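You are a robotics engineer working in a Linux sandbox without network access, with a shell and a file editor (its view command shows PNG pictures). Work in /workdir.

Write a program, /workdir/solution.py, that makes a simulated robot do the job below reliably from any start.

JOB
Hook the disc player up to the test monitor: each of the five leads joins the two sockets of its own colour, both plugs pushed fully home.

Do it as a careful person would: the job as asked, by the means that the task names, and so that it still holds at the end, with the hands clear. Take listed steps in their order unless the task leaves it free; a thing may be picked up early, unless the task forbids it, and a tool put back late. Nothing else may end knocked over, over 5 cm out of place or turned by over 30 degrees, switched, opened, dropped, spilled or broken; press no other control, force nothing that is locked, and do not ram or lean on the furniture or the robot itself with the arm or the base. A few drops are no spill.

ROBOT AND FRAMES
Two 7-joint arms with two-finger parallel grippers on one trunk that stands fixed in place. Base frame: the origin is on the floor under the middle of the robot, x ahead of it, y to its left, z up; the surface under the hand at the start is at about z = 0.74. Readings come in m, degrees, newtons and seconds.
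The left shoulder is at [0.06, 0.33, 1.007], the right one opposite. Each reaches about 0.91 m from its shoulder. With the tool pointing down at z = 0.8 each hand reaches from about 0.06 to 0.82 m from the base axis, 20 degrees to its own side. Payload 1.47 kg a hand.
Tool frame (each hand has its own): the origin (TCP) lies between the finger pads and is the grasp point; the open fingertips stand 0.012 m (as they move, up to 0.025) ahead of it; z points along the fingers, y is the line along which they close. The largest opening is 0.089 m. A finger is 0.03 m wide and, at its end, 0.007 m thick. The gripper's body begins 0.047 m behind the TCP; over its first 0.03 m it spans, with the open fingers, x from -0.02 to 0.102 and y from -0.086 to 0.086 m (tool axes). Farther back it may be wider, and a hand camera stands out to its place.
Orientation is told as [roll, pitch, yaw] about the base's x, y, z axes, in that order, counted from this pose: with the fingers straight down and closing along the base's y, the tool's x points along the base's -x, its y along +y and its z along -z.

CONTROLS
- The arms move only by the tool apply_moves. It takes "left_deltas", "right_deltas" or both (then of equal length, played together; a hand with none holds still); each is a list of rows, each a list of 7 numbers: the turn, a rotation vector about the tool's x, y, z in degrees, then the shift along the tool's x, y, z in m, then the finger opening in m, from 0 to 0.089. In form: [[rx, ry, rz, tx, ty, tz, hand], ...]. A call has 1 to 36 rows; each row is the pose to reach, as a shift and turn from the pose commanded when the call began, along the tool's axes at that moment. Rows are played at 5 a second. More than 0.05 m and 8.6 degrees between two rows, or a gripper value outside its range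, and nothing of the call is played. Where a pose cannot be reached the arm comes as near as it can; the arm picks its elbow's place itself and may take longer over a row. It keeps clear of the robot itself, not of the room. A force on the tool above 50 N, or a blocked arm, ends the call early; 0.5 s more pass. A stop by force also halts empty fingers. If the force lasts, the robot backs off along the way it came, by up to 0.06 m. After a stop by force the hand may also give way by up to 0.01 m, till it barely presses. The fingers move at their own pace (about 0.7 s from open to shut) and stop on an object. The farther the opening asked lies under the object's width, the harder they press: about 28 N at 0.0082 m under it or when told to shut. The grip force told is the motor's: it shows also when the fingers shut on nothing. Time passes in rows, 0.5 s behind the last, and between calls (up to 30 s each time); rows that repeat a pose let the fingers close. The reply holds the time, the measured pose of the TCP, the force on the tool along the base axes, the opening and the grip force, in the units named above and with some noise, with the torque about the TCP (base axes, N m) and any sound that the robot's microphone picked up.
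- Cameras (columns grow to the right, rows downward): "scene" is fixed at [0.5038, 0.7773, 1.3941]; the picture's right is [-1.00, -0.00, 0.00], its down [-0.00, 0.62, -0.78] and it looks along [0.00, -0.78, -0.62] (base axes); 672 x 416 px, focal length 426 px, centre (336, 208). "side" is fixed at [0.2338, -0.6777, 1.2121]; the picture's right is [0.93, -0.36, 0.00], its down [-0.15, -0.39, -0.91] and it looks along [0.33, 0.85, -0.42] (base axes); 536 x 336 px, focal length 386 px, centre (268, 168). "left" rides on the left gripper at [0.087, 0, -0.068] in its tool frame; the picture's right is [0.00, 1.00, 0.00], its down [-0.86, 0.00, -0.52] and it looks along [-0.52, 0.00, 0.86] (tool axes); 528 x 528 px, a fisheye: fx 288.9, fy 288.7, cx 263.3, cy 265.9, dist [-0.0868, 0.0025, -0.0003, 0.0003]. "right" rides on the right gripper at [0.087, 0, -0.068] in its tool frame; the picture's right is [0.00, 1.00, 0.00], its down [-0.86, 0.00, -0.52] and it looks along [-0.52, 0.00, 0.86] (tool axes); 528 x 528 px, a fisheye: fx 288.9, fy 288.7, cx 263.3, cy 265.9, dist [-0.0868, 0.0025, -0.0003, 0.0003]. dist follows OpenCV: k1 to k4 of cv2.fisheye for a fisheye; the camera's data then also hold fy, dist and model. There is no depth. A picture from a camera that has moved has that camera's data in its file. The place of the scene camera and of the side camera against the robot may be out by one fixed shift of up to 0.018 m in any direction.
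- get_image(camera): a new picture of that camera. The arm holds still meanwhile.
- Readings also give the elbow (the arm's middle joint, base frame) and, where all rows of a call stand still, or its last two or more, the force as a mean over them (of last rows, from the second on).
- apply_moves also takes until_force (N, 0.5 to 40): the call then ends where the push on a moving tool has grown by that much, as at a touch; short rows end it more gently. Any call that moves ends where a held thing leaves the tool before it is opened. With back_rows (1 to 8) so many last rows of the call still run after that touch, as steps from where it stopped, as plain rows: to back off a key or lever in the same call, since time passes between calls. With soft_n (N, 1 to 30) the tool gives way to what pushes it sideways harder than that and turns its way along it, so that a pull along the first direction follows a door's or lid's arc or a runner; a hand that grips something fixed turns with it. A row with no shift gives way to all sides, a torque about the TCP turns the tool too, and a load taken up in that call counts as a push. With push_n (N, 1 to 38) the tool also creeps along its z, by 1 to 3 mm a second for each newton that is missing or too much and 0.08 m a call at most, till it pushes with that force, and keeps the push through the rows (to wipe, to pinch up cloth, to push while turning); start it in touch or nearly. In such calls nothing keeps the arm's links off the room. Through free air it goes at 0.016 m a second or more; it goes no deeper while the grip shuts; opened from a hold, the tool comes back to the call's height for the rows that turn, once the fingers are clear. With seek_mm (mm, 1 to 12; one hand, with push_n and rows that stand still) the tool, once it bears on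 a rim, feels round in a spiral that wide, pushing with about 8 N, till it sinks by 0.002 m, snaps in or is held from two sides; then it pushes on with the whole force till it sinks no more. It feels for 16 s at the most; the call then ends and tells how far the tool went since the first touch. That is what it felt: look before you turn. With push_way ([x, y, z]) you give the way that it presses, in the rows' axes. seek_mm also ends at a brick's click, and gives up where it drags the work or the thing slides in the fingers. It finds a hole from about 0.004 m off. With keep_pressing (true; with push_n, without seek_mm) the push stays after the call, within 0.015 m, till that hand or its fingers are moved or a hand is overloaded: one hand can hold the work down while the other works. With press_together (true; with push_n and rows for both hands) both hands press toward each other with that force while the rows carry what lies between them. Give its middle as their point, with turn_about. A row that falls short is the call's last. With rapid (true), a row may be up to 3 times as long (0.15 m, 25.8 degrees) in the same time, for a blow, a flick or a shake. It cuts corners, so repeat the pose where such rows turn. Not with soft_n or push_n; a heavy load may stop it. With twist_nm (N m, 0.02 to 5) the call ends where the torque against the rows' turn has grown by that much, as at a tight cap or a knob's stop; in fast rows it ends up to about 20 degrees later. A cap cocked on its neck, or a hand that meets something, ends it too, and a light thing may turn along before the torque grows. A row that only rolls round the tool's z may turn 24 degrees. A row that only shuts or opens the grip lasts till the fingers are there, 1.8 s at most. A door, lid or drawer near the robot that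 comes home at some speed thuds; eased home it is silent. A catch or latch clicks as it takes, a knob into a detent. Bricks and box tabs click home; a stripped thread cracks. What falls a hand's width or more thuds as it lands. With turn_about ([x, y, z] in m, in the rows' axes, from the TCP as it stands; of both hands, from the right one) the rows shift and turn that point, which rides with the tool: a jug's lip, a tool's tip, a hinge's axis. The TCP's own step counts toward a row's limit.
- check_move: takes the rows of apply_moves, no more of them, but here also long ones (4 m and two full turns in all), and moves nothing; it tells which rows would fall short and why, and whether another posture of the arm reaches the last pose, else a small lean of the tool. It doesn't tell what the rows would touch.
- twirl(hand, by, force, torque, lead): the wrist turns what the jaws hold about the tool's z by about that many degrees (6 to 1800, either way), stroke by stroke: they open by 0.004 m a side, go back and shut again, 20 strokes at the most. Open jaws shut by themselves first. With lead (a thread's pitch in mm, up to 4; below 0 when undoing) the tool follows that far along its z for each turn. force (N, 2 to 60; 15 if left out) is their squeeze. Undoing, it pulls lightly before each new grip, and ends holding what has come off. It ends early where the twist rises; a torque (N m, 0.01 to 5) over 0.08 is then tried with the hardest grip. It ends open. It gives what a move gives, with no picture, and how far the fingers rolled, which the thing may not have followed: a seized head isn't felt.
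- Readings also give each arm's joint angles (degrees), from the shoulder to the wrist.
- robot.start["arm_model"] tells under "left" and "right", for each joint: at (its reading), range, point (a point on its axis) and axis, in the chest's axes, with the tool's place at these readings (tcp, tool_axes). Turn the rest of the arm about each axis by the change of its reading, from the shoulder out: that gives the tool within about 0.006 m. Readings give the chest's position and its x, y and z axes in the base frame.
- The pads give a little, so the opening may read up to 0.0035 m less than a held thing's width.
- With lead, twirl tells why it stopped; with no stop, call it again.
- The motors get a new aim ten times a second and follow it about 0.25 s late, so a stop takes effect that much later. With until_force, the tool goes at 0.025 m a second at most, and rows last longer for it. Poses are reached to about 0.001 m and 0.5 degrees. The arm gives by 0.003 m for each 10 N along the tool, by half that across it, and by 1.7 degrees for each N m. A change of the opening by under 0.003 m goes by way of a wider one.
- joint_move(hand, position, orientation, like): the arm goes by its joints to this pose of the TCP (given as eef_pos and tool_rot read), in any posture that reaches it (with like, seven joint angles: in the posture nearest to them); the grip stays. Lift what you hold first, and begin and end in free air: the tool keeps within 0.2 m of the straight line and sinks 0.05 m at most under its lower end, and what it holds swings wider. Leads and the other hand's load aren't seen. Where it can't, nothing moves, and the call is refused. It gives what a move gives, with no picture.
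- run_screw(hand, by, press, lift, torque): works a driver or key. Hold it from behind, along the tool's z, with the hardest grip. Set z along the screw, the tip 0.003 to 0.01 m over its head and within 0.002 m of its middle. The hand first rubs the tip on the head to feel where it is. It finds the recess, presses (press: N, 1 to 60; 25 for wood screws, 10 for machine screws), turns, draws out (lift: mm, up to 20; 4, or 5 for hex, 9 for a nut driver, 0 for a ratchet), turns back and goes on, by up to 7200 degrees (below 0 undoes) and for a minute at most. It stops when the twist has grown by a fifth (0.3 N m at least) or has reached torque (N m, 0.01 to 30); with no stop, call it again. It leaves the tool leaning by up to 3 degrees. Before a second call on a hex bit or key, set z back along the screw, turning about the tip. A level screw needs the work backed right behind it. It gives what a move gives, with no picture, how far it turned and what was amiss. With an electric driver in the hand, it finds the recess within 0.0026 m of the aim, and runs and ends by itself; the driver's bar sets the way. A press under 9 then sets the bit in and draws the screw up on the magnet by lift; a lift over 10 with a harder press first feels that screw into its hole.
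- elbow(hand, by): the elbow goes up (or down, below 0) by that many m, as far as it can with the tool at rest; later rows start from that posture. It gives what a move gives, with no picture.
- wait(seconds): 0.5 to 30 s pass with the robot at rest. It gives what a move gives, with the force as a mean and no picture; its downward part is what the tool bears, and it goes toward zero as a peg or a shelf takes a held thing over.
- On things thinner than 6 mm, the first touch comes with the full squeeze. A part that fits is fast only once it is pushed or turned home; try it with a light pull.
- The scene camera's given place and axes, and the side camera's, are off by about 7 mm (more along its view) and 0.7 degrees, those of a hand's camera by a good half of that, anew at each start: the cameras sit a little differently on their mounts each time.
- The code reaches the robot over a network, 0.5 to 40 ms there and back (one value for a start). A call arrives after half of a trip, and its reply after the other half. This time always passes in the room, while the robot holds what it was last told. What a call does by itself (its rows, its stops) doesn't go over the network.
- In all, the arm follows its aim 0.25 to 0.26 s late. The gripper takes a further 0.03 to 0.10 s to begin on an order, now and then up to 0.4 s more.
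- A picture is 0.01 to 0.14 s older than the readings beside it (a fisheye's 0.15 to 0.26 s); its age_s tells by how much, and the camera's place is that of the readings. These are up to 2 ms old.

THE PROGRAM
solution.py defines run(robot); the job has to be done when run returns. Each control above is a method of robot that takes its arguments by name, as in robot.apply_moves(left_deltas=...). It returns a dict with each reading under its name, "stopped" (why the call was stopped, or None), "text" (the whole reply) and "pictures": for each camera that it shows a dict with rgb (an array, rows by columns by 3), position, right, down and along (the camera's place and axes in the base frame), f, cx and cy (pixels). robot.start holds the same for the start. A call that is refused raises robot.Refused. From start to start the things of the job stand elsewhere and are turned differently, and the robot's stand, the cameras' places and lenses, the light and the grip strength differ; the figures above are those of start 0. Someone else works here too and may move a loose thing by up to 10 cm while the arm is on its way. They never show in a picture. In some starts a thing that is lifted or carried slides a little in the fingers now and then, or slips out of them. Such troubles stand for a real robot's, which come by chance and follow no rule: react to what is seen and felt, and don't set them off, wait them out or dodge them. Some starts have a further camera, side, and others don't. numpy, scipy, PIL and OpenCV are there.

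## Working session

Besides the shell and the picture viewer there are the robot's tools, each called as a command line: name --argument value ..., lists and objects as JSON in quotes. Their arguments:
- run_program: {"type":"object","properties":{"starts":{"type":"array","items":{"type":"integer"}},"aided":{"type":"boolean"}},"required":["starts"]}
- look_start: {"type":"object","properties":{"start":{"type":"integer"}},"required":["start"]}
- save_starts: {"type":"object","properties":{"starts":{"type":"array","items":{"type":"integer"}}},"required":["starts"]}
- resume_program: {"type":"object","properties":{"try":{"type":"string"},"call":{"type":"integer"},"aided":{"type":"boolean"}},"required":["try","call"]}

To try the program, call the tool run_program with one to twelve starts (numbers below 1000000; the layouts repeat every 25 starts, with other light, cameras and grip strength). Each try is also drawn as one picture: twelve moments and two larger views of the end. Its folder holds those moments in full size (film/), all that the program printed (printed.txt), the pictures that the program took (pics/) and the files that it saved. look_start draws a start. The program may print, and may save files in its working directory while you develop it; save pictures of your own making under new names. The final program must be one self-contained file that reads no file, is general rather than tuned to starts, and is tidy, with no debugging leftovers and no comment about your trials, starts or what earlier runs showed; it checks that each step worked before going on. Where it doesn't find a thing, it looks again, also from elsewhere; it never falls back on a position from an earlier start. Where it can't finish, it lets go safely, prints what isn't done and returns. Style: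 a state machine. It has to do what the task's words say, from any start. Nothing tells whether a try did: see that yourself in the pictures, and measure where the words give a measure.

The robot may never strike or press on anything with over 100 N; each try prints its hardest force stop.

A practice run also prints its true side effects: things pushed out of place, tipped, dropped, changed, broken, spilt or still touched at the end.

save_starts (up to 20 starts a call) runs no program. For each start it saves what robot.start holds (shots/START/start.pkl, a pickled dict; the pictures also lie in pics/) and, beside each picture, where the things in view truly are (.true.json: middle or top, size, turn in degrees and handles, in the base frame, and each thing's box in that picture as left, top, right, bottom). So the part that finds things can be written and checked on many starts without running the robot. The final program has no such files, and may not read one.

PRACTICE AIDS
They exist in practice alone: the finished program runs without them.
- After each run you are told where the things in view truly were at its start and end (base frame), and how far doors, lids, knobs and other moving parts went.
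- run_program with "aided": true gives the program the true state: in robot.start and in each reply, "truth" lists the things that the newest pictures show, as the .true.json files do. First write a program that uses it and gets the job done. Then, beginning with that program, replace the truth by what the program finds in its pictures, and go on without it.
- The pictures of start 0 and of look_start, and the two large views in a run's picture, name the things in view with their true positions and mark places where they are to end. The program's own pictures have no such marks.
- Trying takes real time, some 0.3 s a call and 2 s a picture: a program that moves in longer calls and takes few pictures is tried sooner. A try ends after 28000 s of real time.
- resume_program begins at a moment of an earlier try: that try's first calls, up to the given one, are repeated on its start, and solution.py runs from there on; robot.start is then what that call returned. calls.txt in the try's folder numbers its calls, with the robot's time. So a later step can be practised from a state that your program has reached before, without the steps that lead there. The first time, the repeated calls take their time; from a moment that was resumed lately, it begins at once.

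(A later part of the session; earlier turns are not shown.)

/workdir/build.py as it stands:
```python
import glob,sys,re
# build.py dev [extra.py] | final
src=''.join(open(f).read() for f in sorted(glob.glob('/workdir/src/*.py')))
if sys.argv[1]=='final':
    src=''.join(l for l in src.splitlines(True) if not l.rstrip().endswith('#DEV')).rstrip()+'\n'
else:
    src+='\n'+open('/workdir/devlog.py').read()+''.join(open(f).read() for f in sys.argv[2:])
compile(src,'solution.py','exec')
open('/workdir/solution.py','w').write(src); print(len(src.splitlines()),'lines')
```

```bash
cd /workdir && python3 build.py final && (python3 -m pyflakes solution.py 2>&1 | head -20); sed -n 1,420p solution.py
```

```text
1691 lines
python3.13: No module named pyflakes
"""Hook a disc player up to a test monitor with five phono leads.

The left hand serves the left unit and the right hand the right one, one plug
at a time.  Everything is found in the pictures of the two hand cameras, which
are first calibrated on the rows of sockets.  Job is the state machine.
Lengths are in metres, angles in degrees, places in the base frame.
"""
from collections import Counter
from contextlib import suppress
from dataclasses import dataclass, field
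from enum import Enum
from functools import cached_property
from itertools import chain, product

import cv2
import numpy as np
from scipy import ndimage
from scipy.optimize import least_squares, linear_sum_assignment, minimize
from scipy.spatial.transform import Rotation

HANDS = ("left", "right")
SIDE = {"left": 1, "right": -1}
OTHER = {"left": "right", "right": "left"}
COLOURS = ("red", "orange", "green", "blue", "white")
UP = np.array([0.0, 0.0, 1.0])
TOOL_DOWN = np.diag([-1.0, 1.0, -1.0])
BENCH_GUESS = 0.74

# A plug, along its axis from its middle toward the pin: (station, radius).
BOOT = ((-0.0275, 0.0026), (-0.0155, 0.0041))
BODY = ((-0.0155, 0.0052), (-0.0140, 0.0065), (0.0090, 0.0065), (0.0105, 0.0052))
STUB = ((-0.0360, 0.0020), (-0.0275, 0.0020))
PIN_TIP = 0.0275
PIN_LENGTH = 0.012
PLUG_RADIUS = 0.0063
CABLE_RADIUS = 0.002
CABLE_LENGTH = 0.45

# A unit: its row of sockets, its case, and the screen that the monitor carries.
SOCKET_PITCH = 0.033
SOCKET_HEIGHT = 0.032
DISC_RADIUS = 0.01065
CASE = ((0.0, 0.17), (-0.125, 0.125), (-SOCKET_HEIGHT, 0.026))
SCREEN = ((0.10, 0.14), (-0.10, 0.10), (0.026, 0.18))

# The gripper, nearly shut.
FINGER_TIP = 0.0253
FINGERTIPS = (0.0, 0.0, FINGER_TIP)
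FINGER_HALF_WIDTH = 0.015
FINGER_THICKNESS = 0.007
WIDE_OPEN = 0.089
OPEN_END, OPEN_SIDE = 0.0101, 0.0519  # the corner of a wide open finger, along z and y


def heading(yaw):
    """The level unit vector at this yaw."""
    return np.array([np.cos(np.radians(yaw)), np.sin(np.radians(yaw)), 0.0])


def yaw_of(vector):
    return float(np.degrees(np.arctan2(vector[1], vector[0])))


def wrap(angle, about=0.0):
    return (angle - about + 180.0) % 360.0 - 180.0 + about


def norm(vector):
    return float(np.linalg.norm(vector))


def corners(box):
    return np.array([[x, y, z] for x in box[0] for y in box[1] for z in box[2]])


@dataclass
class Pose:
    """A tool pose.  The fingers lean toward the yaw, then roll about it."""
    at: np.ndarray
    yaw: float = 0.0
    lean: float = 0.0
    roll: float = 0.0

    @classmethod
    def from_axes(cls, at, axes, near_yaw=0.0):
        yaw, roll, pitch = Rotation.from_matrix(axes @ TOOL_DOWN).as_euler("ZXY", degrees=True)
        return cls(np.array(at, float), wrap(yaw, near_yaw), -pitch, roll)

    @property
    def axes(self):
        turn = Rotation.from_euler("ZXY", [self.yaw, self.roll, -self.lean], degrees=True)
        return turn.as_matrix() @ TOOL_DOWN

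    @property
    def angles(self):
        return np.array([self.yaw, self.lean, self.roll])

    def shifted(self, by):
        return Pose(self.at + by, *self.angles)

    def at_height(self, z):
        return self.shifted((z - self.at[2]) * UP)

    def placed(self, point, place):
        """Shifted so that a point in the tool's frame lies at a place."""
        return self.shifted(place - self.to_base(point))

    def toward(self, other, part):
        return Pose(self.at + part * (other.at - self.at),
                    *(self.angles + part * (other.angles - self.angles)))

    def to_base(self, points):
        return self.at + np.asarray(points) @ self.axes.T

    def to_tool(self, points):
        return (np.asarray(points) - self.at) @ self.axes


@dataclass
class Unit:
    """The player or the monitor: the middle socket's place and the way in."""
    centre: np.ndarray
    yaw: float
    colours: tuple
    has_screen: bool = False
    plugged: set = field(default_factory=set)

    @property
    def inward(self):
        return heading(self.yaw)

    @property
    def frame(self):
        return np.array([heading(self.yaw), heading(self.yaw + 90), UP])

    @property
    def sockets(self):
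        return self.centre + np.outer(np.arange(-2, 3) * SOCKET_PITCH, self.frame[1])

    @property
    def boxes(self):
        return (CASE, SCREEN) if self.has_screen else (CASE,)

    def socket(self, colour):
        return self.sockets[self.colours.index(colour)]

    def seat(self, colour):
        """Where the middle of a plug is when it is home."""
        return self.socket(colour) - (PIN_TIP - PIN_LENGTH) * self.inward

    def distance(self, points):
        """How far the points are from the unit."""
        local = (np.asarray(points) - self.centre) @ self.frame.T
        gaps = [np.linalg.norm(local - np.clip(local, *np.array(box).T), axis=-1) for box in self.boxes]
        return np.min(gaps, axis=0)


@dataclass
class Plug:
    colour: str
    at: np.ndarray
    yaw: float
    score: float = 1.0

    @property
    def axis(self):
        return heading(self.yaw)


def plug_rings(at, axis, profile):
    """Points on the surface of one part of a plug."""
    across = np.cross(UP, axis) / norm(np.cross(UP, axis))
    angle = np.linspace(0, 2 * np.pi, 16, endpoint=False)
    ring = np.outer(np.cos(angle), across) + np.outer(np.sin(angle), np.cross(axis, across))
    return np.concatenate([at + station * axis + radius * ring for station, radius in profile])


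def finger_tip(opening):
    """How far the fingertips stand ahead of the TCP at this opening."""
    return float(np.interp(opening, [0.0, 0.012, 0.025, 0.04, 0.065, WIDE_OPEN],
                           [0.0245, FINGER_TIP, FINGER_TIP, 0.0242, 0.020, 0.0124]))


# ---------------------------------------------------------------- pictures

# Hue range, and the saturation on a lead's edge, in a picture whose bench is made grey.
PAINT = {"red": (-14, 12.5, 0.62), "orange": (12.5, 44, 0.62), "green": (85, 155, 0.27), "blue": (-165, -105, 0.34)}


class View:
    """A hand camera's picture, with the tool's pose and opening at that time."""

    def __init__(self, picture, tool, opening, mount):
        self.rgb = np.asarray(picture["rgb"])
        self.tool, self.opening = tool, opening
        self.focal = np.array([picture["f"], picture.get("fy", picture["f"])])
        self.centre = np.array([picture["cx"], picture["cy"]])
        self.dist = np.array(picture["dist"])
        self.given_at = np.array(picture["position"], float)
        given = np.array([picture["right"], picture["down"], picture["along"]], float).T
        self.given_axes = Rotation.from_matrix(given).as_matrix()
        self.remount(mount)

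    def remount(self, mount):
        """Correct the camera's given place by a shift and a turn in its own axes."""
        self.at = self.given_at + self.given_axes @ mount[:3]
        self.axes = self.given_axes @ Rotation.from_rotvec(mount[3:]).as_matrix()

    def _stretch(self, angle):
        return np.polyval(np.r_[self.dist[::-1], 1.0], angle * angle)

    def project(self, points):
        local = (np.asarray(points) - self.at) @ self.axes
        radius = np.hypot(local[..., 0], local[..., 1]) + 1e-12
        angle = np.minimum(np.arctan2(radius, local[..., 2]), 1.5)
        return local[..., :2] * (angle * self._stretch(angle) / radius)[..., None] * self.focal + self.centre

    def camera_rays(self, pixels):
        flat = (np.asarray(pixels) - self.centre) / self.focal
        radius = np.linalg.norm(flat, axis=-1) + 1e-12
        angle = radius
        for _ in range(12):
            angle = radius / self._stretch(angle)
        return np.concatenate([flat * (np.sin(angle) / radius)[..., None], np.cos(angle)[..., None]], -1)

    def sample(self, image, points, outside=0.0):
        """The image's values where these points show."""
        return self.sample_pixels(image, self.project(points), outside)

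    @staticmethod
    def sample_pixels(image, pixels, outside=0.0):
        return ndimage.map_coordinates(image, [pixels[..., 1], pixels[..., 0]], np.float32, order=1, cval=outside)

    def outline(self, *parts):
        """The mask of some convex bodies, each given by points."""
        mask = np.zeros(self.rgb.shape[:2], np.uint8)
        for points in parts:
            hull = cv2.convexHull(np.round(self.project(points) * 16).astype(np.int32))
            cv2.fillConvexPoly(mask, hull, 1, shift=4)
        return mask

    @cached_property
    def clear(self):
        """1 where the picture shows the room, 0 on the gripper and off the lens."""
        half, tip = self.opening / 2, finger_tip(self.opening)
        parts = []
        for sign in (1, -1):
            section = (((0, tip), (0.007, tip), (0, tip - 0.047), (0.007, tip - 0.047)),
                       ((0, tip - 0.018), (0.013, tip - 0.018), (0, tip - 0.05), (0.013, tip - 0.05)),
                       ((0.002, tip - 0.042), (0.016, tip - 0.042), (0.034, tip - 0.066), (0.002, tip - 0.08),
                        (0.05, tip - 0.08)))
            for shape in section:
                parts.append(self.tool.to_base([[x, sign * (half + y), z] for y, z in shape
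                                                for x in (-FINGER_HALF_WIDTH, FINGER_HALF_WIDTH)]))
        hidden = self.outline(*parts)
        rows, columns = np.indices(hidden.shape)
        hidden[np.hypot(columns - self.centre[0], rows - self.centre[1]) > 0.97 * self.focal[0]] = 1
        hidden[rows > self.centre[1] + 0.56 * self.focal[1]] = 1
        return 1 - cv2.dilate(hidden, np.ones((5, 5), np.uint8))

    @cached_property
    def bench_colour(self):
        height, width = self.rgb.shape[:2]
        patch = self.rgb[height // 8:height // 2:2, width // 5:4 * width // 5:2].reshape(-1, 3)
        return np.maximum(np.median(patch, axis=0), 10.0)

    @cached_property
    def tones(self):
        """Hue, saturation and brightness, all counted from the bench's colour."""
        even = cv2.GaussianBlur(self.rgb.astype(np.float32), (0, 0), 0.6) / self.bench_colour
        warm = even[..., 0] - (even[..., 1] + even[..., 2]) / 2
        yellow = (even[..., 1] - even[..., 2]) * 0.866
        bright = even.mean(axis=2)
        return np.degrees(np.arctan2(yellow, warm)), np.hypot(warm, yellow) / (bright + 0.05), bright

    @cached_property
    def paint(self):
        """For each colour, how much of each pixel has it: 0 to 1."""
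        hue, saturation, bright = self.tones
        lit = np.clip((bright - 0.12) / 0.08, 0, 1)
        maps = {colour: (hue > low) * (hue <= high) * lit * np.clip(saturation / edge - 0.5, 0, 1)
                for colour, (low, high, edge) in PAINT.items()}
        glare = min(1.7, float(np.mean(255.0 / self.bench_colour)))
        pale = (saturation < 0.5) & (hue > -25) & (hue < 60)
        shining = np.clip(2 * (bright - 1) / (glare - 1) - 0.5, 0, 1) * (saturation > 0.1)
        fringe = cv2.dilate((saturation > 0.6).astype(np.uint8), np.ones((5, 5), np.uint8))
        shaded = np.clip((saturation - 0.13) / 0.1, 0, 1) * np.clip((bright - 0.5) / 0.25, 0, 1) * (1 - fringe)
        maps["white"] = pale * np.maximum(shining, shaded)
        return {colour: amount.astype(np.float32) for colour, amount in maps.items()}

    @cached_property
    def value(self):
        return self.rgb.max(axis=2).astype(np.float32)

    def disc(self, unit, colour):
        """The mask of a socket's disc, with a margin."""
        return self.outline(unit.socket(colour) + circle(DISC_RADIUS + 0.002, np.arange(0, 360, 20), unit.frame[1]))

    def seated_plugs(self, unit, colours):
        """The mask of these plugs, sitting in the unit."""
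        return self.outline(*[plug_rings(unit.seat(colour), unit.inward, part)
                              for colour in colours for part in (BODY, BOOT)])


# ---------------------------------------------------------------- sockets

def circle(radius, angles, across):
    angles = np.radians(angles)
    return radius * (np.outer(np.cos(angles), across) + np.outer(np.sin(angles), UP))


def search_unit(view, near, reach, colours=None):
    """Look for a row of five sockets, each of another colour, within reach (x, y) of a place."""
    cell = 0.002
    xs = np.arange(-reach[0] - 0.03, reach[0] + 0.03, cell)
    ys = np.arange(-reach[1] - 0.07, reach[1] + 0.07, cell)
    grid = near + np.stack(np.meshgrid(xs, ys, [0.0], indexing="ij"), -1)
    inner = view.project(grid + circle(0.007, np.arange(0, 360, 45), heading(90)))
    outer = view.project(grid + circle(0.0145, [0, 40, 75, 105, 140, 180], heading(90)))
    dark = view.sample_pixels((view.tones[2] < 0.55).astype(np.float32), outer).mean(-1)
    discs = np.array([view.sample_pixels(view.paint[c] * view.clear, inner).mean(-1) * dark ** 2 for c in COLOURS])
    best = None
    for yaw in np.arange(-24, 25, 1.5):
        steps = np.outer(np.arange(-2, 3), heading(yaw + 90)[:2]) * SOCKET_PITCH / cell
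        slots = np.array([np.roll(discs, -np.round(step).astype(int), (1, 2)) for step in steps])
        if colours:
            total = sum(slots[i, COLOURS.index(c)] for i, c in enumerate(colours))
        else:
            total = np.minimum(slots.max(1).sum(0), slots.max(0).sum(0))
        total = ndimage.uniform_filter(total, 2) * (np.abs(grid[:, :, 0, :2] - near[:2]) <= reach).all(-1)
        i, j = np.unravel_index(total.argmax(), total.shape)
        if best is None or total[i, j] > best[0]:
            best = total[i, j], grid[i, j, 0], yaw, slots[:, :, i, j]
    score, centre, yaw, table = best
    if colours:
        return Unit(centre, yaw, colours) if score > 1.7 else None
    order = tuple(COLOURS[k] for k in table.argmax(1))
    return Unit(centre, yaw, order) if len(set(order)) == 5 and table.max(1).min() > 0.25 else None


def edges(view, image, lines):
    """Where the image steps from dark to bright along each line of points, and whether it clearly does."""
    profile = view.sample(image, lines)
    low, high = profile[..., :4].mean(-1), profile[..., -4:].mean(-1)
    part = np.clip(2 * (profile - low[..., None]) / np.maximum(high - low, 1)[..., None] - 0.5, 0, 1)
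    step = lines[..., 1, :] - lines[..., 0, :]
    return lines[..., -1, :] - (part.sum(-1, keepdims=True) - 0.5) * step, high > 1.45 * low + 6


def rim_rays(view, unit, slack, ignore=None):
    """Rays, in the camera's axes, to points on the rims of the sockets' discs, and whose they are."""
    across = unit.frame[1]
    usable = view.clear * (1 - cv2.dilate(view.seated_plugs(unit, unit.plugged), np.ones((7, 7), np.uint8)))
    usable = (usable if ignore is None else usable * (1 - ignore)).astype(np.float32)
    spokes = circle(1.0, np.arange(0, 360, 7.5), across)
    steps = np.arange(-slack, slack + 1e-6, 0.001)
    shifts = steps[:, None, None] * across + steps[None, :, None] * UP
    rims = unit.sockets[:, None] + shifts[:, :, None, None]
    inside = view.project(rims + (DISC_RADIUS - 0.002) * spokes[::3])
    outside = view.project(rims + (DISC_RADIUS + 0.002) * spokes[::3])
    level = np.log(view.value + 10)
    step = np.clip(view.sample_pixels(level, inside) - view.sample_pixels(level, outside), -0.7, 0.7)
    fit = (step * view.sample_pixels(usable, inside) * view.sample_pixels(usable, outside)).sum((2, 3))
    shift = shifts[np.unravel_index(ndimage.gaussian_filter(fit, 1.0).argmax(), fit.shape)]

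    radii = DISC_RADIUS + np.linspace(0.0035, -0.0035, 29)
    lines = unit.sockets[:, None, None] + shift + spokes[:, None] * radii[:, None]
    points, good = edges(view, view.value, lines)
    good &= view.sample(usable, lines).min(-1) > 0.99
    return view.camera_rays(view.project(points[good])), np.nonzero(good)[0]


def rim_errors(view, unit, rays, owners):
    """By how much the rays miss the rims, on the unit's panel."""
    rays = rays @ view.axes.T
    hits = view.at + rays * ((unit.centre - view.at) @ unit.inward / (rays @ unit.inward))[:, None]
    return np.linalg.norm(hits - unit.sockets[owners], axis=1) - DISC_RADIUS


def track_unit(view, unit, slack=0.008, ignore=None):
    """Bring the unit's place up to date from one picture.  False if it isn't where it was."""
    trial = Unit(unit.centre, unit.yaw, unit.colours, unit.has_screen, unit.plugged)
    start = np.r_[unit.centre[:2], unit.yaw]

    def errors(guess):
        trial.centre, trial.yaw = np.r_[guess[:2], unit.centre[2]], guess[2]
        return np.r_[rim_errors(view, trial, rays, owners) / 0.0003, (guess - start) / [0.01, 0.01, 1.0]]

    for reach in (slack, 0.002):
        rays, owners = rim_rays(view, trial, reach, ignore)
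        if len(owners) < 25:
            return False
        fit = least_squares(errors, np.r_[trial.centre[:2], trial.yaw], x_scale=[0.001, 0.001, 0.5], loss="soft_l1")
        close = np.abs(errors(fit.x)[:-3]) < 2.5
    seen = [i for i in range(5) if np.sum(close & (owners == i)) >= 8]
    if close.mean() < 0.7 or sum(disc_paint(view, trial, i, unit.colours[i]) > 0.2 for i in seen) < 2:
        return False
    unit.centre, unit.yaw = trial.centre, float(trial.yaw)
    return True


def finger_rays(views):
    """Rays, in the camera's axes, to the ends and the outer sides of the open fingers."""
    view, reach = views[0], np.linspace(-0.003, 0.003, 25)
    brightest = np.max([other.value * 128 / other.bench_colour.max() for other in views], axis=0)
    ends = [[(FINGER_HALF_WIDTH, sign * (OPEN_SIDE - inset), OPEN_END + step) for step in reach]
            for sign in (1, -1) for inset in (0.002, 0.003, 0.004)]
    sides = [[(FINGER_HALF_WIDTH, sign * (OPEN_SIDE + step), OPEN_END - inset) for step in reach]
             for sign in (1, -1) for inset in np.linspace(0.004, 0.010, 13)]
    found = [edges(view, brightest, view.tool.to_base(lines)) for lines in (ends, sides)]
    return [view.camera_rays(view.project(points[good])) for points, good in found]


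def finger_errors(view, rays):
    """By how much these rays miss the fingers' ends and sides."""
    eye = view.tool.to_tool(view.at)
    ends, sides = (eye + way * (FINGER_HALF_WIDTH - eye[0]) / way[:, :1]
                   for way in (part @ view.axes.T @ view.tool.axes for part in rays))
    return np.r_[ends[:, 2] - OPEN_END, np.abs(sides[:, 1]) - OPEN_SIDE]
```

```bash
cd /workdir && sed -n 420,765p solution.py; sed -n 322,345p src/e_job.py
```

```text
def fit_mount(views, unit, height=None):
    """Fit the camera's mount and the unit's place to several pictures.  Gives the mount, or None.

    Without a height for the sockets this is a first, rough fit.  With one, the open fingers count too.
    """
    def errors(guess):
        unit.centre, unit.yaw = np.r_[guess[6:8], height or guess[8]], float(guess[9])
        terms = [guess[:3] / 0.004, guess[3:6] / 0.007]
        for view, (rays, owners) in zip(views, rims):
            view.remount(guess[:6])
            terms.append(rim_errors(view, unit, rays, owners) / (0.003 * norm(view.at - unit.centre)))
        return np.concatenate(terms + ([finger_errors(views[0], fingers) / 0.0002] if height else []))

    guess = np.r_[np.zeros(6), unit.centre, unit.yaw]
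    for slack in (0.004, 0.002, 0.002) if height else (0.014, 0.006, 0.002):
        rims, fingers = [rim_rays(view, unit, slack) for view in views], finger_rays(views)
        guess = least_squares(errors, guess, x_scale=[0.001] * 3 + [0.003] * 3 + [0.001] * 3 + [0.5], loss="soft_l1").x
        misses = np.abs(errors(guess)[6:])
    enough = sum(len(owners) >= 40 for _, owners in rims) >= 3
    return guess[:6] if enough and np.mean(misses < 1.5) > 0.8 else None


def disc_paint(view, unit, index, colour):
    """How much of this colour a socket's disc shows."""
    ring = unit.sockets[index] + circle(0.0075, np.arange(0, 360, 20), unit.frame[1])
    return float(view.sample(view.paint[colour] * view.clear, ring).mean())


def read_row(views, unit):
    """Settle which five marks on the panel are the sockets, and their colours.  False if that is in doubt."""
    def worst_rim(trial):
        counts = np.zeros(5)
        for view in views:
            rays, owners = rim_rays(view, trial, 0.001)
            counts += np.bincount(owners[np.abs(rim_errors(view, trial, rays, owners)) < 0.0007], minlength=5)
        return counts.min()

    trials = [Unit(unit.centre + slot * SOCKET_PITCH * unit.frame[1], unit.yaw, ()) for slot in (-1, 0, 1)]
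    counts = [worst_rim(trial) for trial in trials]
    unit.centre = trials[int(np.argmax(counts))].centre
    table = np.array([[max(disc_paint(view, unit, index, colour) for view in views) for colour in COLOURS]
                      for index in range(5)])
    chosen = linear_sum_assignment(-table)
    unit.colours = tuple(COLOURS[k] for k in chosen[1])
    return max(counts) >= 60 and np.sum(table[chosen] > 0.5) >= 4


# ---------------------------------------------------------------- leads

def patch(along, across):
    """A grid of points in the frame of a plug or a cable, given in millimetres."""
    return np.array([[s, v] for s in along for v in across]) * 0.001


def laid_out(points, at, yaw):
    return np.asarray(at)[..., None, :] + points @ np.array([heading(yaw), heading(yaw + 90)])


class BenchMap:
    """The bench from above, a cell to the millimetre, drawn from the nearest of some pictures."""
    CELL = 0.001
    SPECK = 25  # cells: smaller marks are noise
    GLINT = 90  # cells: a plug's bare metal shines white, but no larger than this

    def __init__(self, views, units, bench, low, high):
        self.bench, self.low = bench, np.array(low[:2], float)
        xs, ys = (np.arange(low[k], high[k], self.CELL) for k in (0, 1))
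        self.points = np.stack(np.meshgrid(xs, ys, [bench + 0.004], indexing="ij"), -1)[:, :, 0]
        shape = self.points.shape[:2]
        self.paint = {colour: np.zeros(shape, np.float32) for colour in COLOURS}
        self.overhead = np.zeros(shape, bool)  # where a plugged cable may hang in the air
        taken = np.zeros(shape, bool)
        nearest = np.full(shape, np.inf)
        for view in views:
            pixels = view.project(self.points)
            distance = np.linalg.norm(self.points - view.at, axis=-1)
            use = (view.sample_pixels(self.bench_shown(view, units), pixels) > 0.99) & (distance < nearest)
            nearest[use] = distance[use]
            for colour in COLOURS:
                self.paint[colour][use] = view.sample_pixels(view.paint[colour], pixels[use])
            self.overhead[use] = self.under_cables(view, units, self.points[use])
            _, saturation, bright = view.tones
            taken[use] = view.sample_pixels((saturation > 0.2) | (bright < 0.3), pixels[use]) > 0.5
        self.seen = np.isfinite(nearest)
        taken = ndimage.binary_closing(taken | (self.paint["white"] > 0.5), iterations=2)
        self.bulky = self.without_specks(self.distance_to(self.distance_to(~taken) > 0.017) < 0.027, 4000)
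        self.mask = {colour: self.without_specks((self.paint[colour] > 0.5) & ~self.bulky,
                                                 self.GLINT if colour == "white" else self.SPECK) for colour in COLOURS}

    @staticmethod
    def bench_shown(view, units):
        shown = view.clear.copy()
        for unit in units:
            shown &= 1 - view.seated_plugs(unit, unit.plugged)
            for box in unit.boxes:
                for left in np.linspace(*box[1], 10, endpoint=False):
                    slab = (box[0], (left, left + np.ptp(box[1]) / 10), box[2])
                    shown &= 1 - view.outline(unit.centre + corners(slab) @ unit.frame)
        return shown

    def under_cables(self, view, units, points):
        """Which of these places have a plugged cable over them, at any height that the picture allows."""
        under = np.zeros(len(points), bool)
        for unit in units:
            for colour in unit.plugged:
                near = np.linalg.norm(points - unit.seat(colour), axis=1) < 0.12
                pixels_a_cell = (self.CELL * view.focal[0] / norm(unit.seat(colour) - view.at)) ** 2
                cable = self.without_specks(view.paint[colour] > 0.5, self.GLINT * pixels_a_cell)
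                for height in np.arange(0, SOCKET_HEIGHT, 0.003):
                    under[near] |= view.sample(cable, points[near] + height * UP) > 0.5
        return under

    @staticmethod
    def without_specks(mask, least):
        labels, _ = ndimage.label(mask, np.ones((3, 3)))
        return mask & (np.bincount(labels.ravel())[labels] >= least)

    def distance_to(self, mask):
        return np.minimum(cv2.distanceTransform((~mask).astype(np.uint8), cv2.DIST_L2, 5), 1000) * self.CELL

    def sample(self, image, points, outside=0.0):
        cells = (np.asarray(points)[..., :2] - self.low) / self.CELL
        return ndimage.map_coordinates(image, [cells[..., 0], cells[..., 1]], np.float32, order=1, cval=outside)

    def lead(self, colour, near=None):
        """Where this lead lies: the long marks of its colour, and any that reaches a given place."""
        mask = self.mask[colour]
        labels = ndimage.label(self.distance_to(mask) < 0.012)[0] * mask
        sizes = np.bincount(labels[mask & (self.distance_to(self.bulky) > 0.03)], minlength=labels.max() + 1)
        keep = sizes > 0.3 * sizes.max()
        if near is not None:
            keep[labels[mask][np.linalg.norm(self.points[mask] - near, axis=1) < 0.015]] = True
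        return keep[labels]

    def others(self, colour):
        """Where the other leads lie."""
        return np.any([mask for name, mask in self.mask.items() if name != colour], axis=0)

    def find_plugs(self, colour):
        """Loose plugs of this colour, the surest first."""
        body = patch(range(-13, 9, 3), (-4, -2, 0, 2, 4))
        boot = patch(range(-29, -16, 2), (-1, 0, 1))
        beside = np.r_[patch(range(-12, 9, 4), (-13, -11, 11, 13)), patch(range(-32, -20, 2), (-9, -7, 7, 9))]
        ahead = patch(range(17, 28, 2), (-4, -2, 0, 2, 4))
        paint = self.paint[colour]
        crowd = np.maximum(paint, np.float32(0.5) * ~self.seen)
        spots = self.points[::2, ::2][self.distance_to(~self.mask[colour])[::2, ::2] >= 0.004]
        if not len(spots):
            return []
        yaws = np.arange(-180, 180, 6)
        scores = np.zeros((len(spots), len(yaws)))
        for k, yaw in enumerate(yaws):
            inside, tail, front = (self.sample(paint, laid_out(part, spots, yaw)).mean(1)
                                   for part in (body, boot, ahead))
            flank = self.sample(crowd, laid_out(beside, spots, yaw), 1.0).mean(1)
            scores[:, k] = 0.7 * inside + 0.3 * tail - 0.8 * flank - 0.5 * front - 0.5 * (tail < 0.3)
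        plugs = []
        while scores.max() > 0.6:
            i, k = np.unravel_index(scores.argmax(), scores.shape)
            plug = Plug(colour, np.r_[spots[i, :2], self.bench + PLUG_RADIUS], float(yaws[k]), float(scores[i, k]))
            apart = np.abs((spots - spots[i]) @ np.array([heading(plug.yaw), heading(plug.yaw + 90)]).T)
            scores[(apart[:, 0] < 0.032) & (apart[:, 1] < 0.011)] = 0
            if self.has_cable(plug):
                plugs.append(plug)
        return plugs

    def has_cable(self, plug):
        """Whether a thin line of the plug's colour goes on from its back, or under something else."""
        fan = np.array([heading(plug.yaw + 180 + turn) for turn in np.arange(-45, 46, 1.5)])
        arcs = plug.at + np.arange(0.030, 0.075, 0.005)[:, None, None] * fan
        filled = (self.sample(self.mask[plug.colour], arcs) > 0.5).mean(1)
        hidden = self.sample(self.seen & ~self.others(plug.colour), arcs[:, len(fan) // 2]) < 0.5
        return np.mean((filled > 0) & (filled < 0.3) | hidden) > 0.55


def fit_plug(view, colour, place, count, pull=None, ignore=None):
    """Match a plug's outline to the picture.

    place(values) gives the plug's middle and axis for so many values, which start at 0 and are
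    scaled like millimetres.  Gives the values, and how well the outline fits: up to 1.
    """
    zoom = 3
    at, axis = place(np.zeros(count))
    around = view.project(plug_rings(at, axis, ((-0.05, 0.018), (0.03, 0.018))))
    low, high = np.floor(around.min(0)), np.ceil(around.max(0))
    columns, rows = (low[k] + np.arange(int(high[k] - low[k]) * zoom) / zoom for k in (0, 1))
    pixels = np.stack(np.meshgrid(columns, rows), -1)
    paint = view.sample_pixels(view.paint[colour], pixels)
    counts = view.sample_pixels(np.ones_like(view.value) if ignore is None else 1.0 - ignore, pixels)
    vote = (2 * paint - 1) * counts

    def outline(values):
        mask = np.zeros(paint.shape, np.uint8)
        for part in (BODY, BOOT, STUB):
            points = (view.project(plug_rings(*place(values), part)) - low) * zoom
            cv2.fillConvexPoly(mask, cv2.convexHull(np.round(points * 16).astype(np.int32)), 255, cv2.LINE_AA, 4)
        return mask * np.float32(1 / 255)

    area = max(float((outline(np.zeros(count)) * counts).sum()), 1.0)

    def cost(values):
        return -float((outline(values) * vote).sum()) / area + (0 if pull is None else np.sum(pull * values ** 2))

    values = np.zeros(count)
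    for size in (2.5, 0.8):
        simplex = values + np.vstack([np.zeros(count), size * np.eye(count)])
        values = minimize(cost, values, method="Nelder-Mead",
                          options={"initial_simplex": simplex, "xatol": 0.05, "fatol": 1e-4}).x
    mask = outline(values) * counts
    return values, float((mask * paint).sum() / max(mask.sum(), 1.0))


def refine_plug(view, plug):
    """A loose plug's exact place, from a picture taken close by."""
    def place(values):
        return plug.at + np.r_[values[:2] * 0.001, 0.0], heading(plug.yaw + 2 * values[2])

    values, score = fit_plug(view, plug.colour, place, 3)
    at, axis = place(values)
    return Plug(plug.colour, at, yaw_of(axis), score)


def fit_seated_plug(view, unit, colour):
    """How far the plug stands out beyond its seat, or None if the picture doesn't tell."""
    def place(values):
        at = unit.seat(colour) - values[0] * 0.001 * unit.inward + values[1] * 0.001 * unit.frame[1]
        return at, heading(unit.yaw + 2 * values[2])

    ignore = view.disc(unit, colour) | (1 - view.clear)
    values, score = fit_plug(view, colour, place, 3, np.array([0, 0.002, 0.002]), ignore)
    return values[0] * 0.001 if score > 0.75 and abs(values[1]) < 3 else None


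def socket_is_empty(view, unit, colour):
    """Whether the part of the disc's rim shows that a plug would hide."""
    spokes = circle(1.0, np.arange(0, 360, 10), unit.frame[1])
    inside, outside = (unit.socket(colour) + (DISC_RADIUS + step) * spokes for step in (-0.0025, 0.003))
    plug = view.seated_plugs(unit, [colour]) * view.clear
    hidden = (view.sample(plug, inside) > 0.99) & (view.sample(plug, outside) > 0.99)
    shows = view.sample(view.value, inside[hidden]) > 1.45 * view.sample(view.value, outside[hidden]) + 6
    return len(shows) >= 3 and shows.mean() > 0.7


# ---------------------------------------------------------------- arms

class Rig:
    """The two arms and their cameras, with the newest readings."""
    MOST_ROWS = 36
    ELBOW_HEIGHT = 1.18
    EASY_JOINTS = (-75, 60, 100, 118, -54, 100, -135)  # of either arm: the elbow out, each joint far from its ends

    def __init__(self, robot):
        self.robot, self.reading = robot, robot.start
        self.snapped = False  # whether a plug was heard to snap home since this was last cleared
        self.mount = {hand: np.zeros(6) for hand in HANDS}
        self.asked = {hand: min(self.opening(hand), WIDE_OPEN) for hand in HANDS}

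    def pose(self, hand):
        turn = Rotation.from_euler("xyz", self.reading[f"{hand}_tool_rot"], degrees=True)
        return Pose.from_axes(self.reading[f"{hand}_eef_pos"], turn.as_matrix() @ TOOL_DOWN, 85 * SIDE[hand])

    def opening(self, hand):
        return float(self.reading[f"{hand}_width"])

    def force(self, hand):
        return np.array(self.reading.get(f"{hand}_mean force", self.reading[f"{hand}_force"]), float)

    def is_at(self, hand, pose):
        now = self.pose(hand)
        return norm(now.at - pose.at) < 0.006 and norm(now.angles - pose.angles) < 2.5

    def look(self, hand):
        picture = self.robot.get_image(camera=hand)["pictures"][hand]
        return View(picture, self.pose(hand), self.opening(hand), self.mount[hand])

    def play(self, paths, **options):
        """Run each hand through its poses, a row for each.  False if the robot stopped on the way."""
        for first in range(0, max(map(len, paths.values())), self.MOST_ROWS):
            rows = {}
            for hand, poses in paths.items():
                if first and not self.is_at(hand, poses[first - 1]):
                    return False
                now = self.pose(hand)
                rows[f"{hand}_deltas"] = [
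                    [*Rotation.from_matrix(now.axes.T @ pose.axes).as_rotvec(degrees=True).tolist(),
                     *now.to_tool(pose.at).tolist(), self.asked[hand]]
                    for pose in poses[first:first + self.MOST_ROWS]]
            self.reading = self.robot.apply_moves(**rows, **options)
            self.snapped |= any(line.startswith("heard") and "snap" in line
                                for line in self.reading["text"].splitlines())
            if self.reading["stopped"]:
                return False
        return True

    def move_both(self, ways, step=0.045, hold=0, **options):
        """Take each hand through its waypoints in straight lines, then stand for some rows."""
        paths = {}
        for hand, waypoints in ways.items():
            poses = [self.pose(hand)]
            for goal in waypoints:
                start = poses[-1]
                count = int(np.ceil(max(norm(goal.at - start.at) / step, norm(goal.angles - start.angles) / 7.5, 1)))
                poses += [start.toward(goal, (k + 1) / count) for k in range(count)]
            paths[hand] = poses[1:]
        length = max(map(len, paths.values())) + hold
        return self.play({hand: poses + poses[-1:] * (length - len(poses)) for hand, poses in paths.items()}, **options)

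    def move(self, hand, *waypoints, **options):
        return self.move_both({hand: waypoints}, **options)

    def shift(self, hand, by, **options):
        return self.move(hand, self.pose(hand).shifted(by), **options)

    def aim(self, hand, point, place, **options):
        """Shift the tool so that a point in its frame comes to a place."""
        return self.move(hand, self.pose(hand).placed(point, place), **options)

    def take_posture(self, hand, at):
        """Go by the joints to this place, fingers down, in the easy posture.  False if the arm doesn't get there."""
        with suppress(self.robot.Refused):
            self.reading = self.robot.joint_move(hand=hand, position=at, orientation=[0, 0, 0],
                                                 like=list(self.EASY_JOINTS))
        return self.is_at(hand, Pose(np.array(at)))

    def ease_arm(self, hand):
        """Lower an elbow that has crept up, which would bring the joints to their ends."""
        excess = self.reading[f"{hand}_elbow"][2] - self.ELBOW_HEIGHT
        if excess > 0.04:
            self.reading = self.robot.elbow(hand=hand, by=-excess)

    def grip(self, hand, opening):
        self.asked[hand] = opening
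        self.play({hand: [self.pose(hand)] * 3})


# ---------------------------------------------------------------- planning

SHOULDER = np.array([0.06, 0.33, 1.007])
TOOL_LENGTH = 0.2467
ARM_REACH = 0.695
YAW_RANGE = (-22, 185)  # of the left hand; the right one's is its mirror image
POSTURES = ((0, 0), (0, 10), (8, 10), (12, 15), (15, 20), (20, 22))  # lean and roll, to reach farther

GRIP_SETBACK = 0.005  # the fingers' middle behind the plug's
        return self.holds_plug(hand)

    def inspect(self, view, hand, colours):
        """Note which of these plugs are in the unit, and how far they stand out.  Gives those in doubt."""
        unit = self.units[hand]
        if not self.locate(view, unit):
            return list(colours)
        doubts = []
        for colour in colours:
            proud = fit_seated_plug(view, unit, colour)
            if socket_is_empty(view, unit, colour):
                unit.plugged.discard(colour)
                self.proud.pop((hand, colour), None)
            elif proud is None:
                doubts.append(colour)
            else:
                unit.plugged.add(colour)
                self.proud[hand, colour] = proud
        return doubts

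    def reseat_or(self, state):
        """Go and push a plug again that stands out, if there is one."""
        for (hand, colour), proud in self.proud.items():
            if proud > self.HOME_WITHIN and self.reseats[hand, colour] < self.MOST_RESEATS:
```

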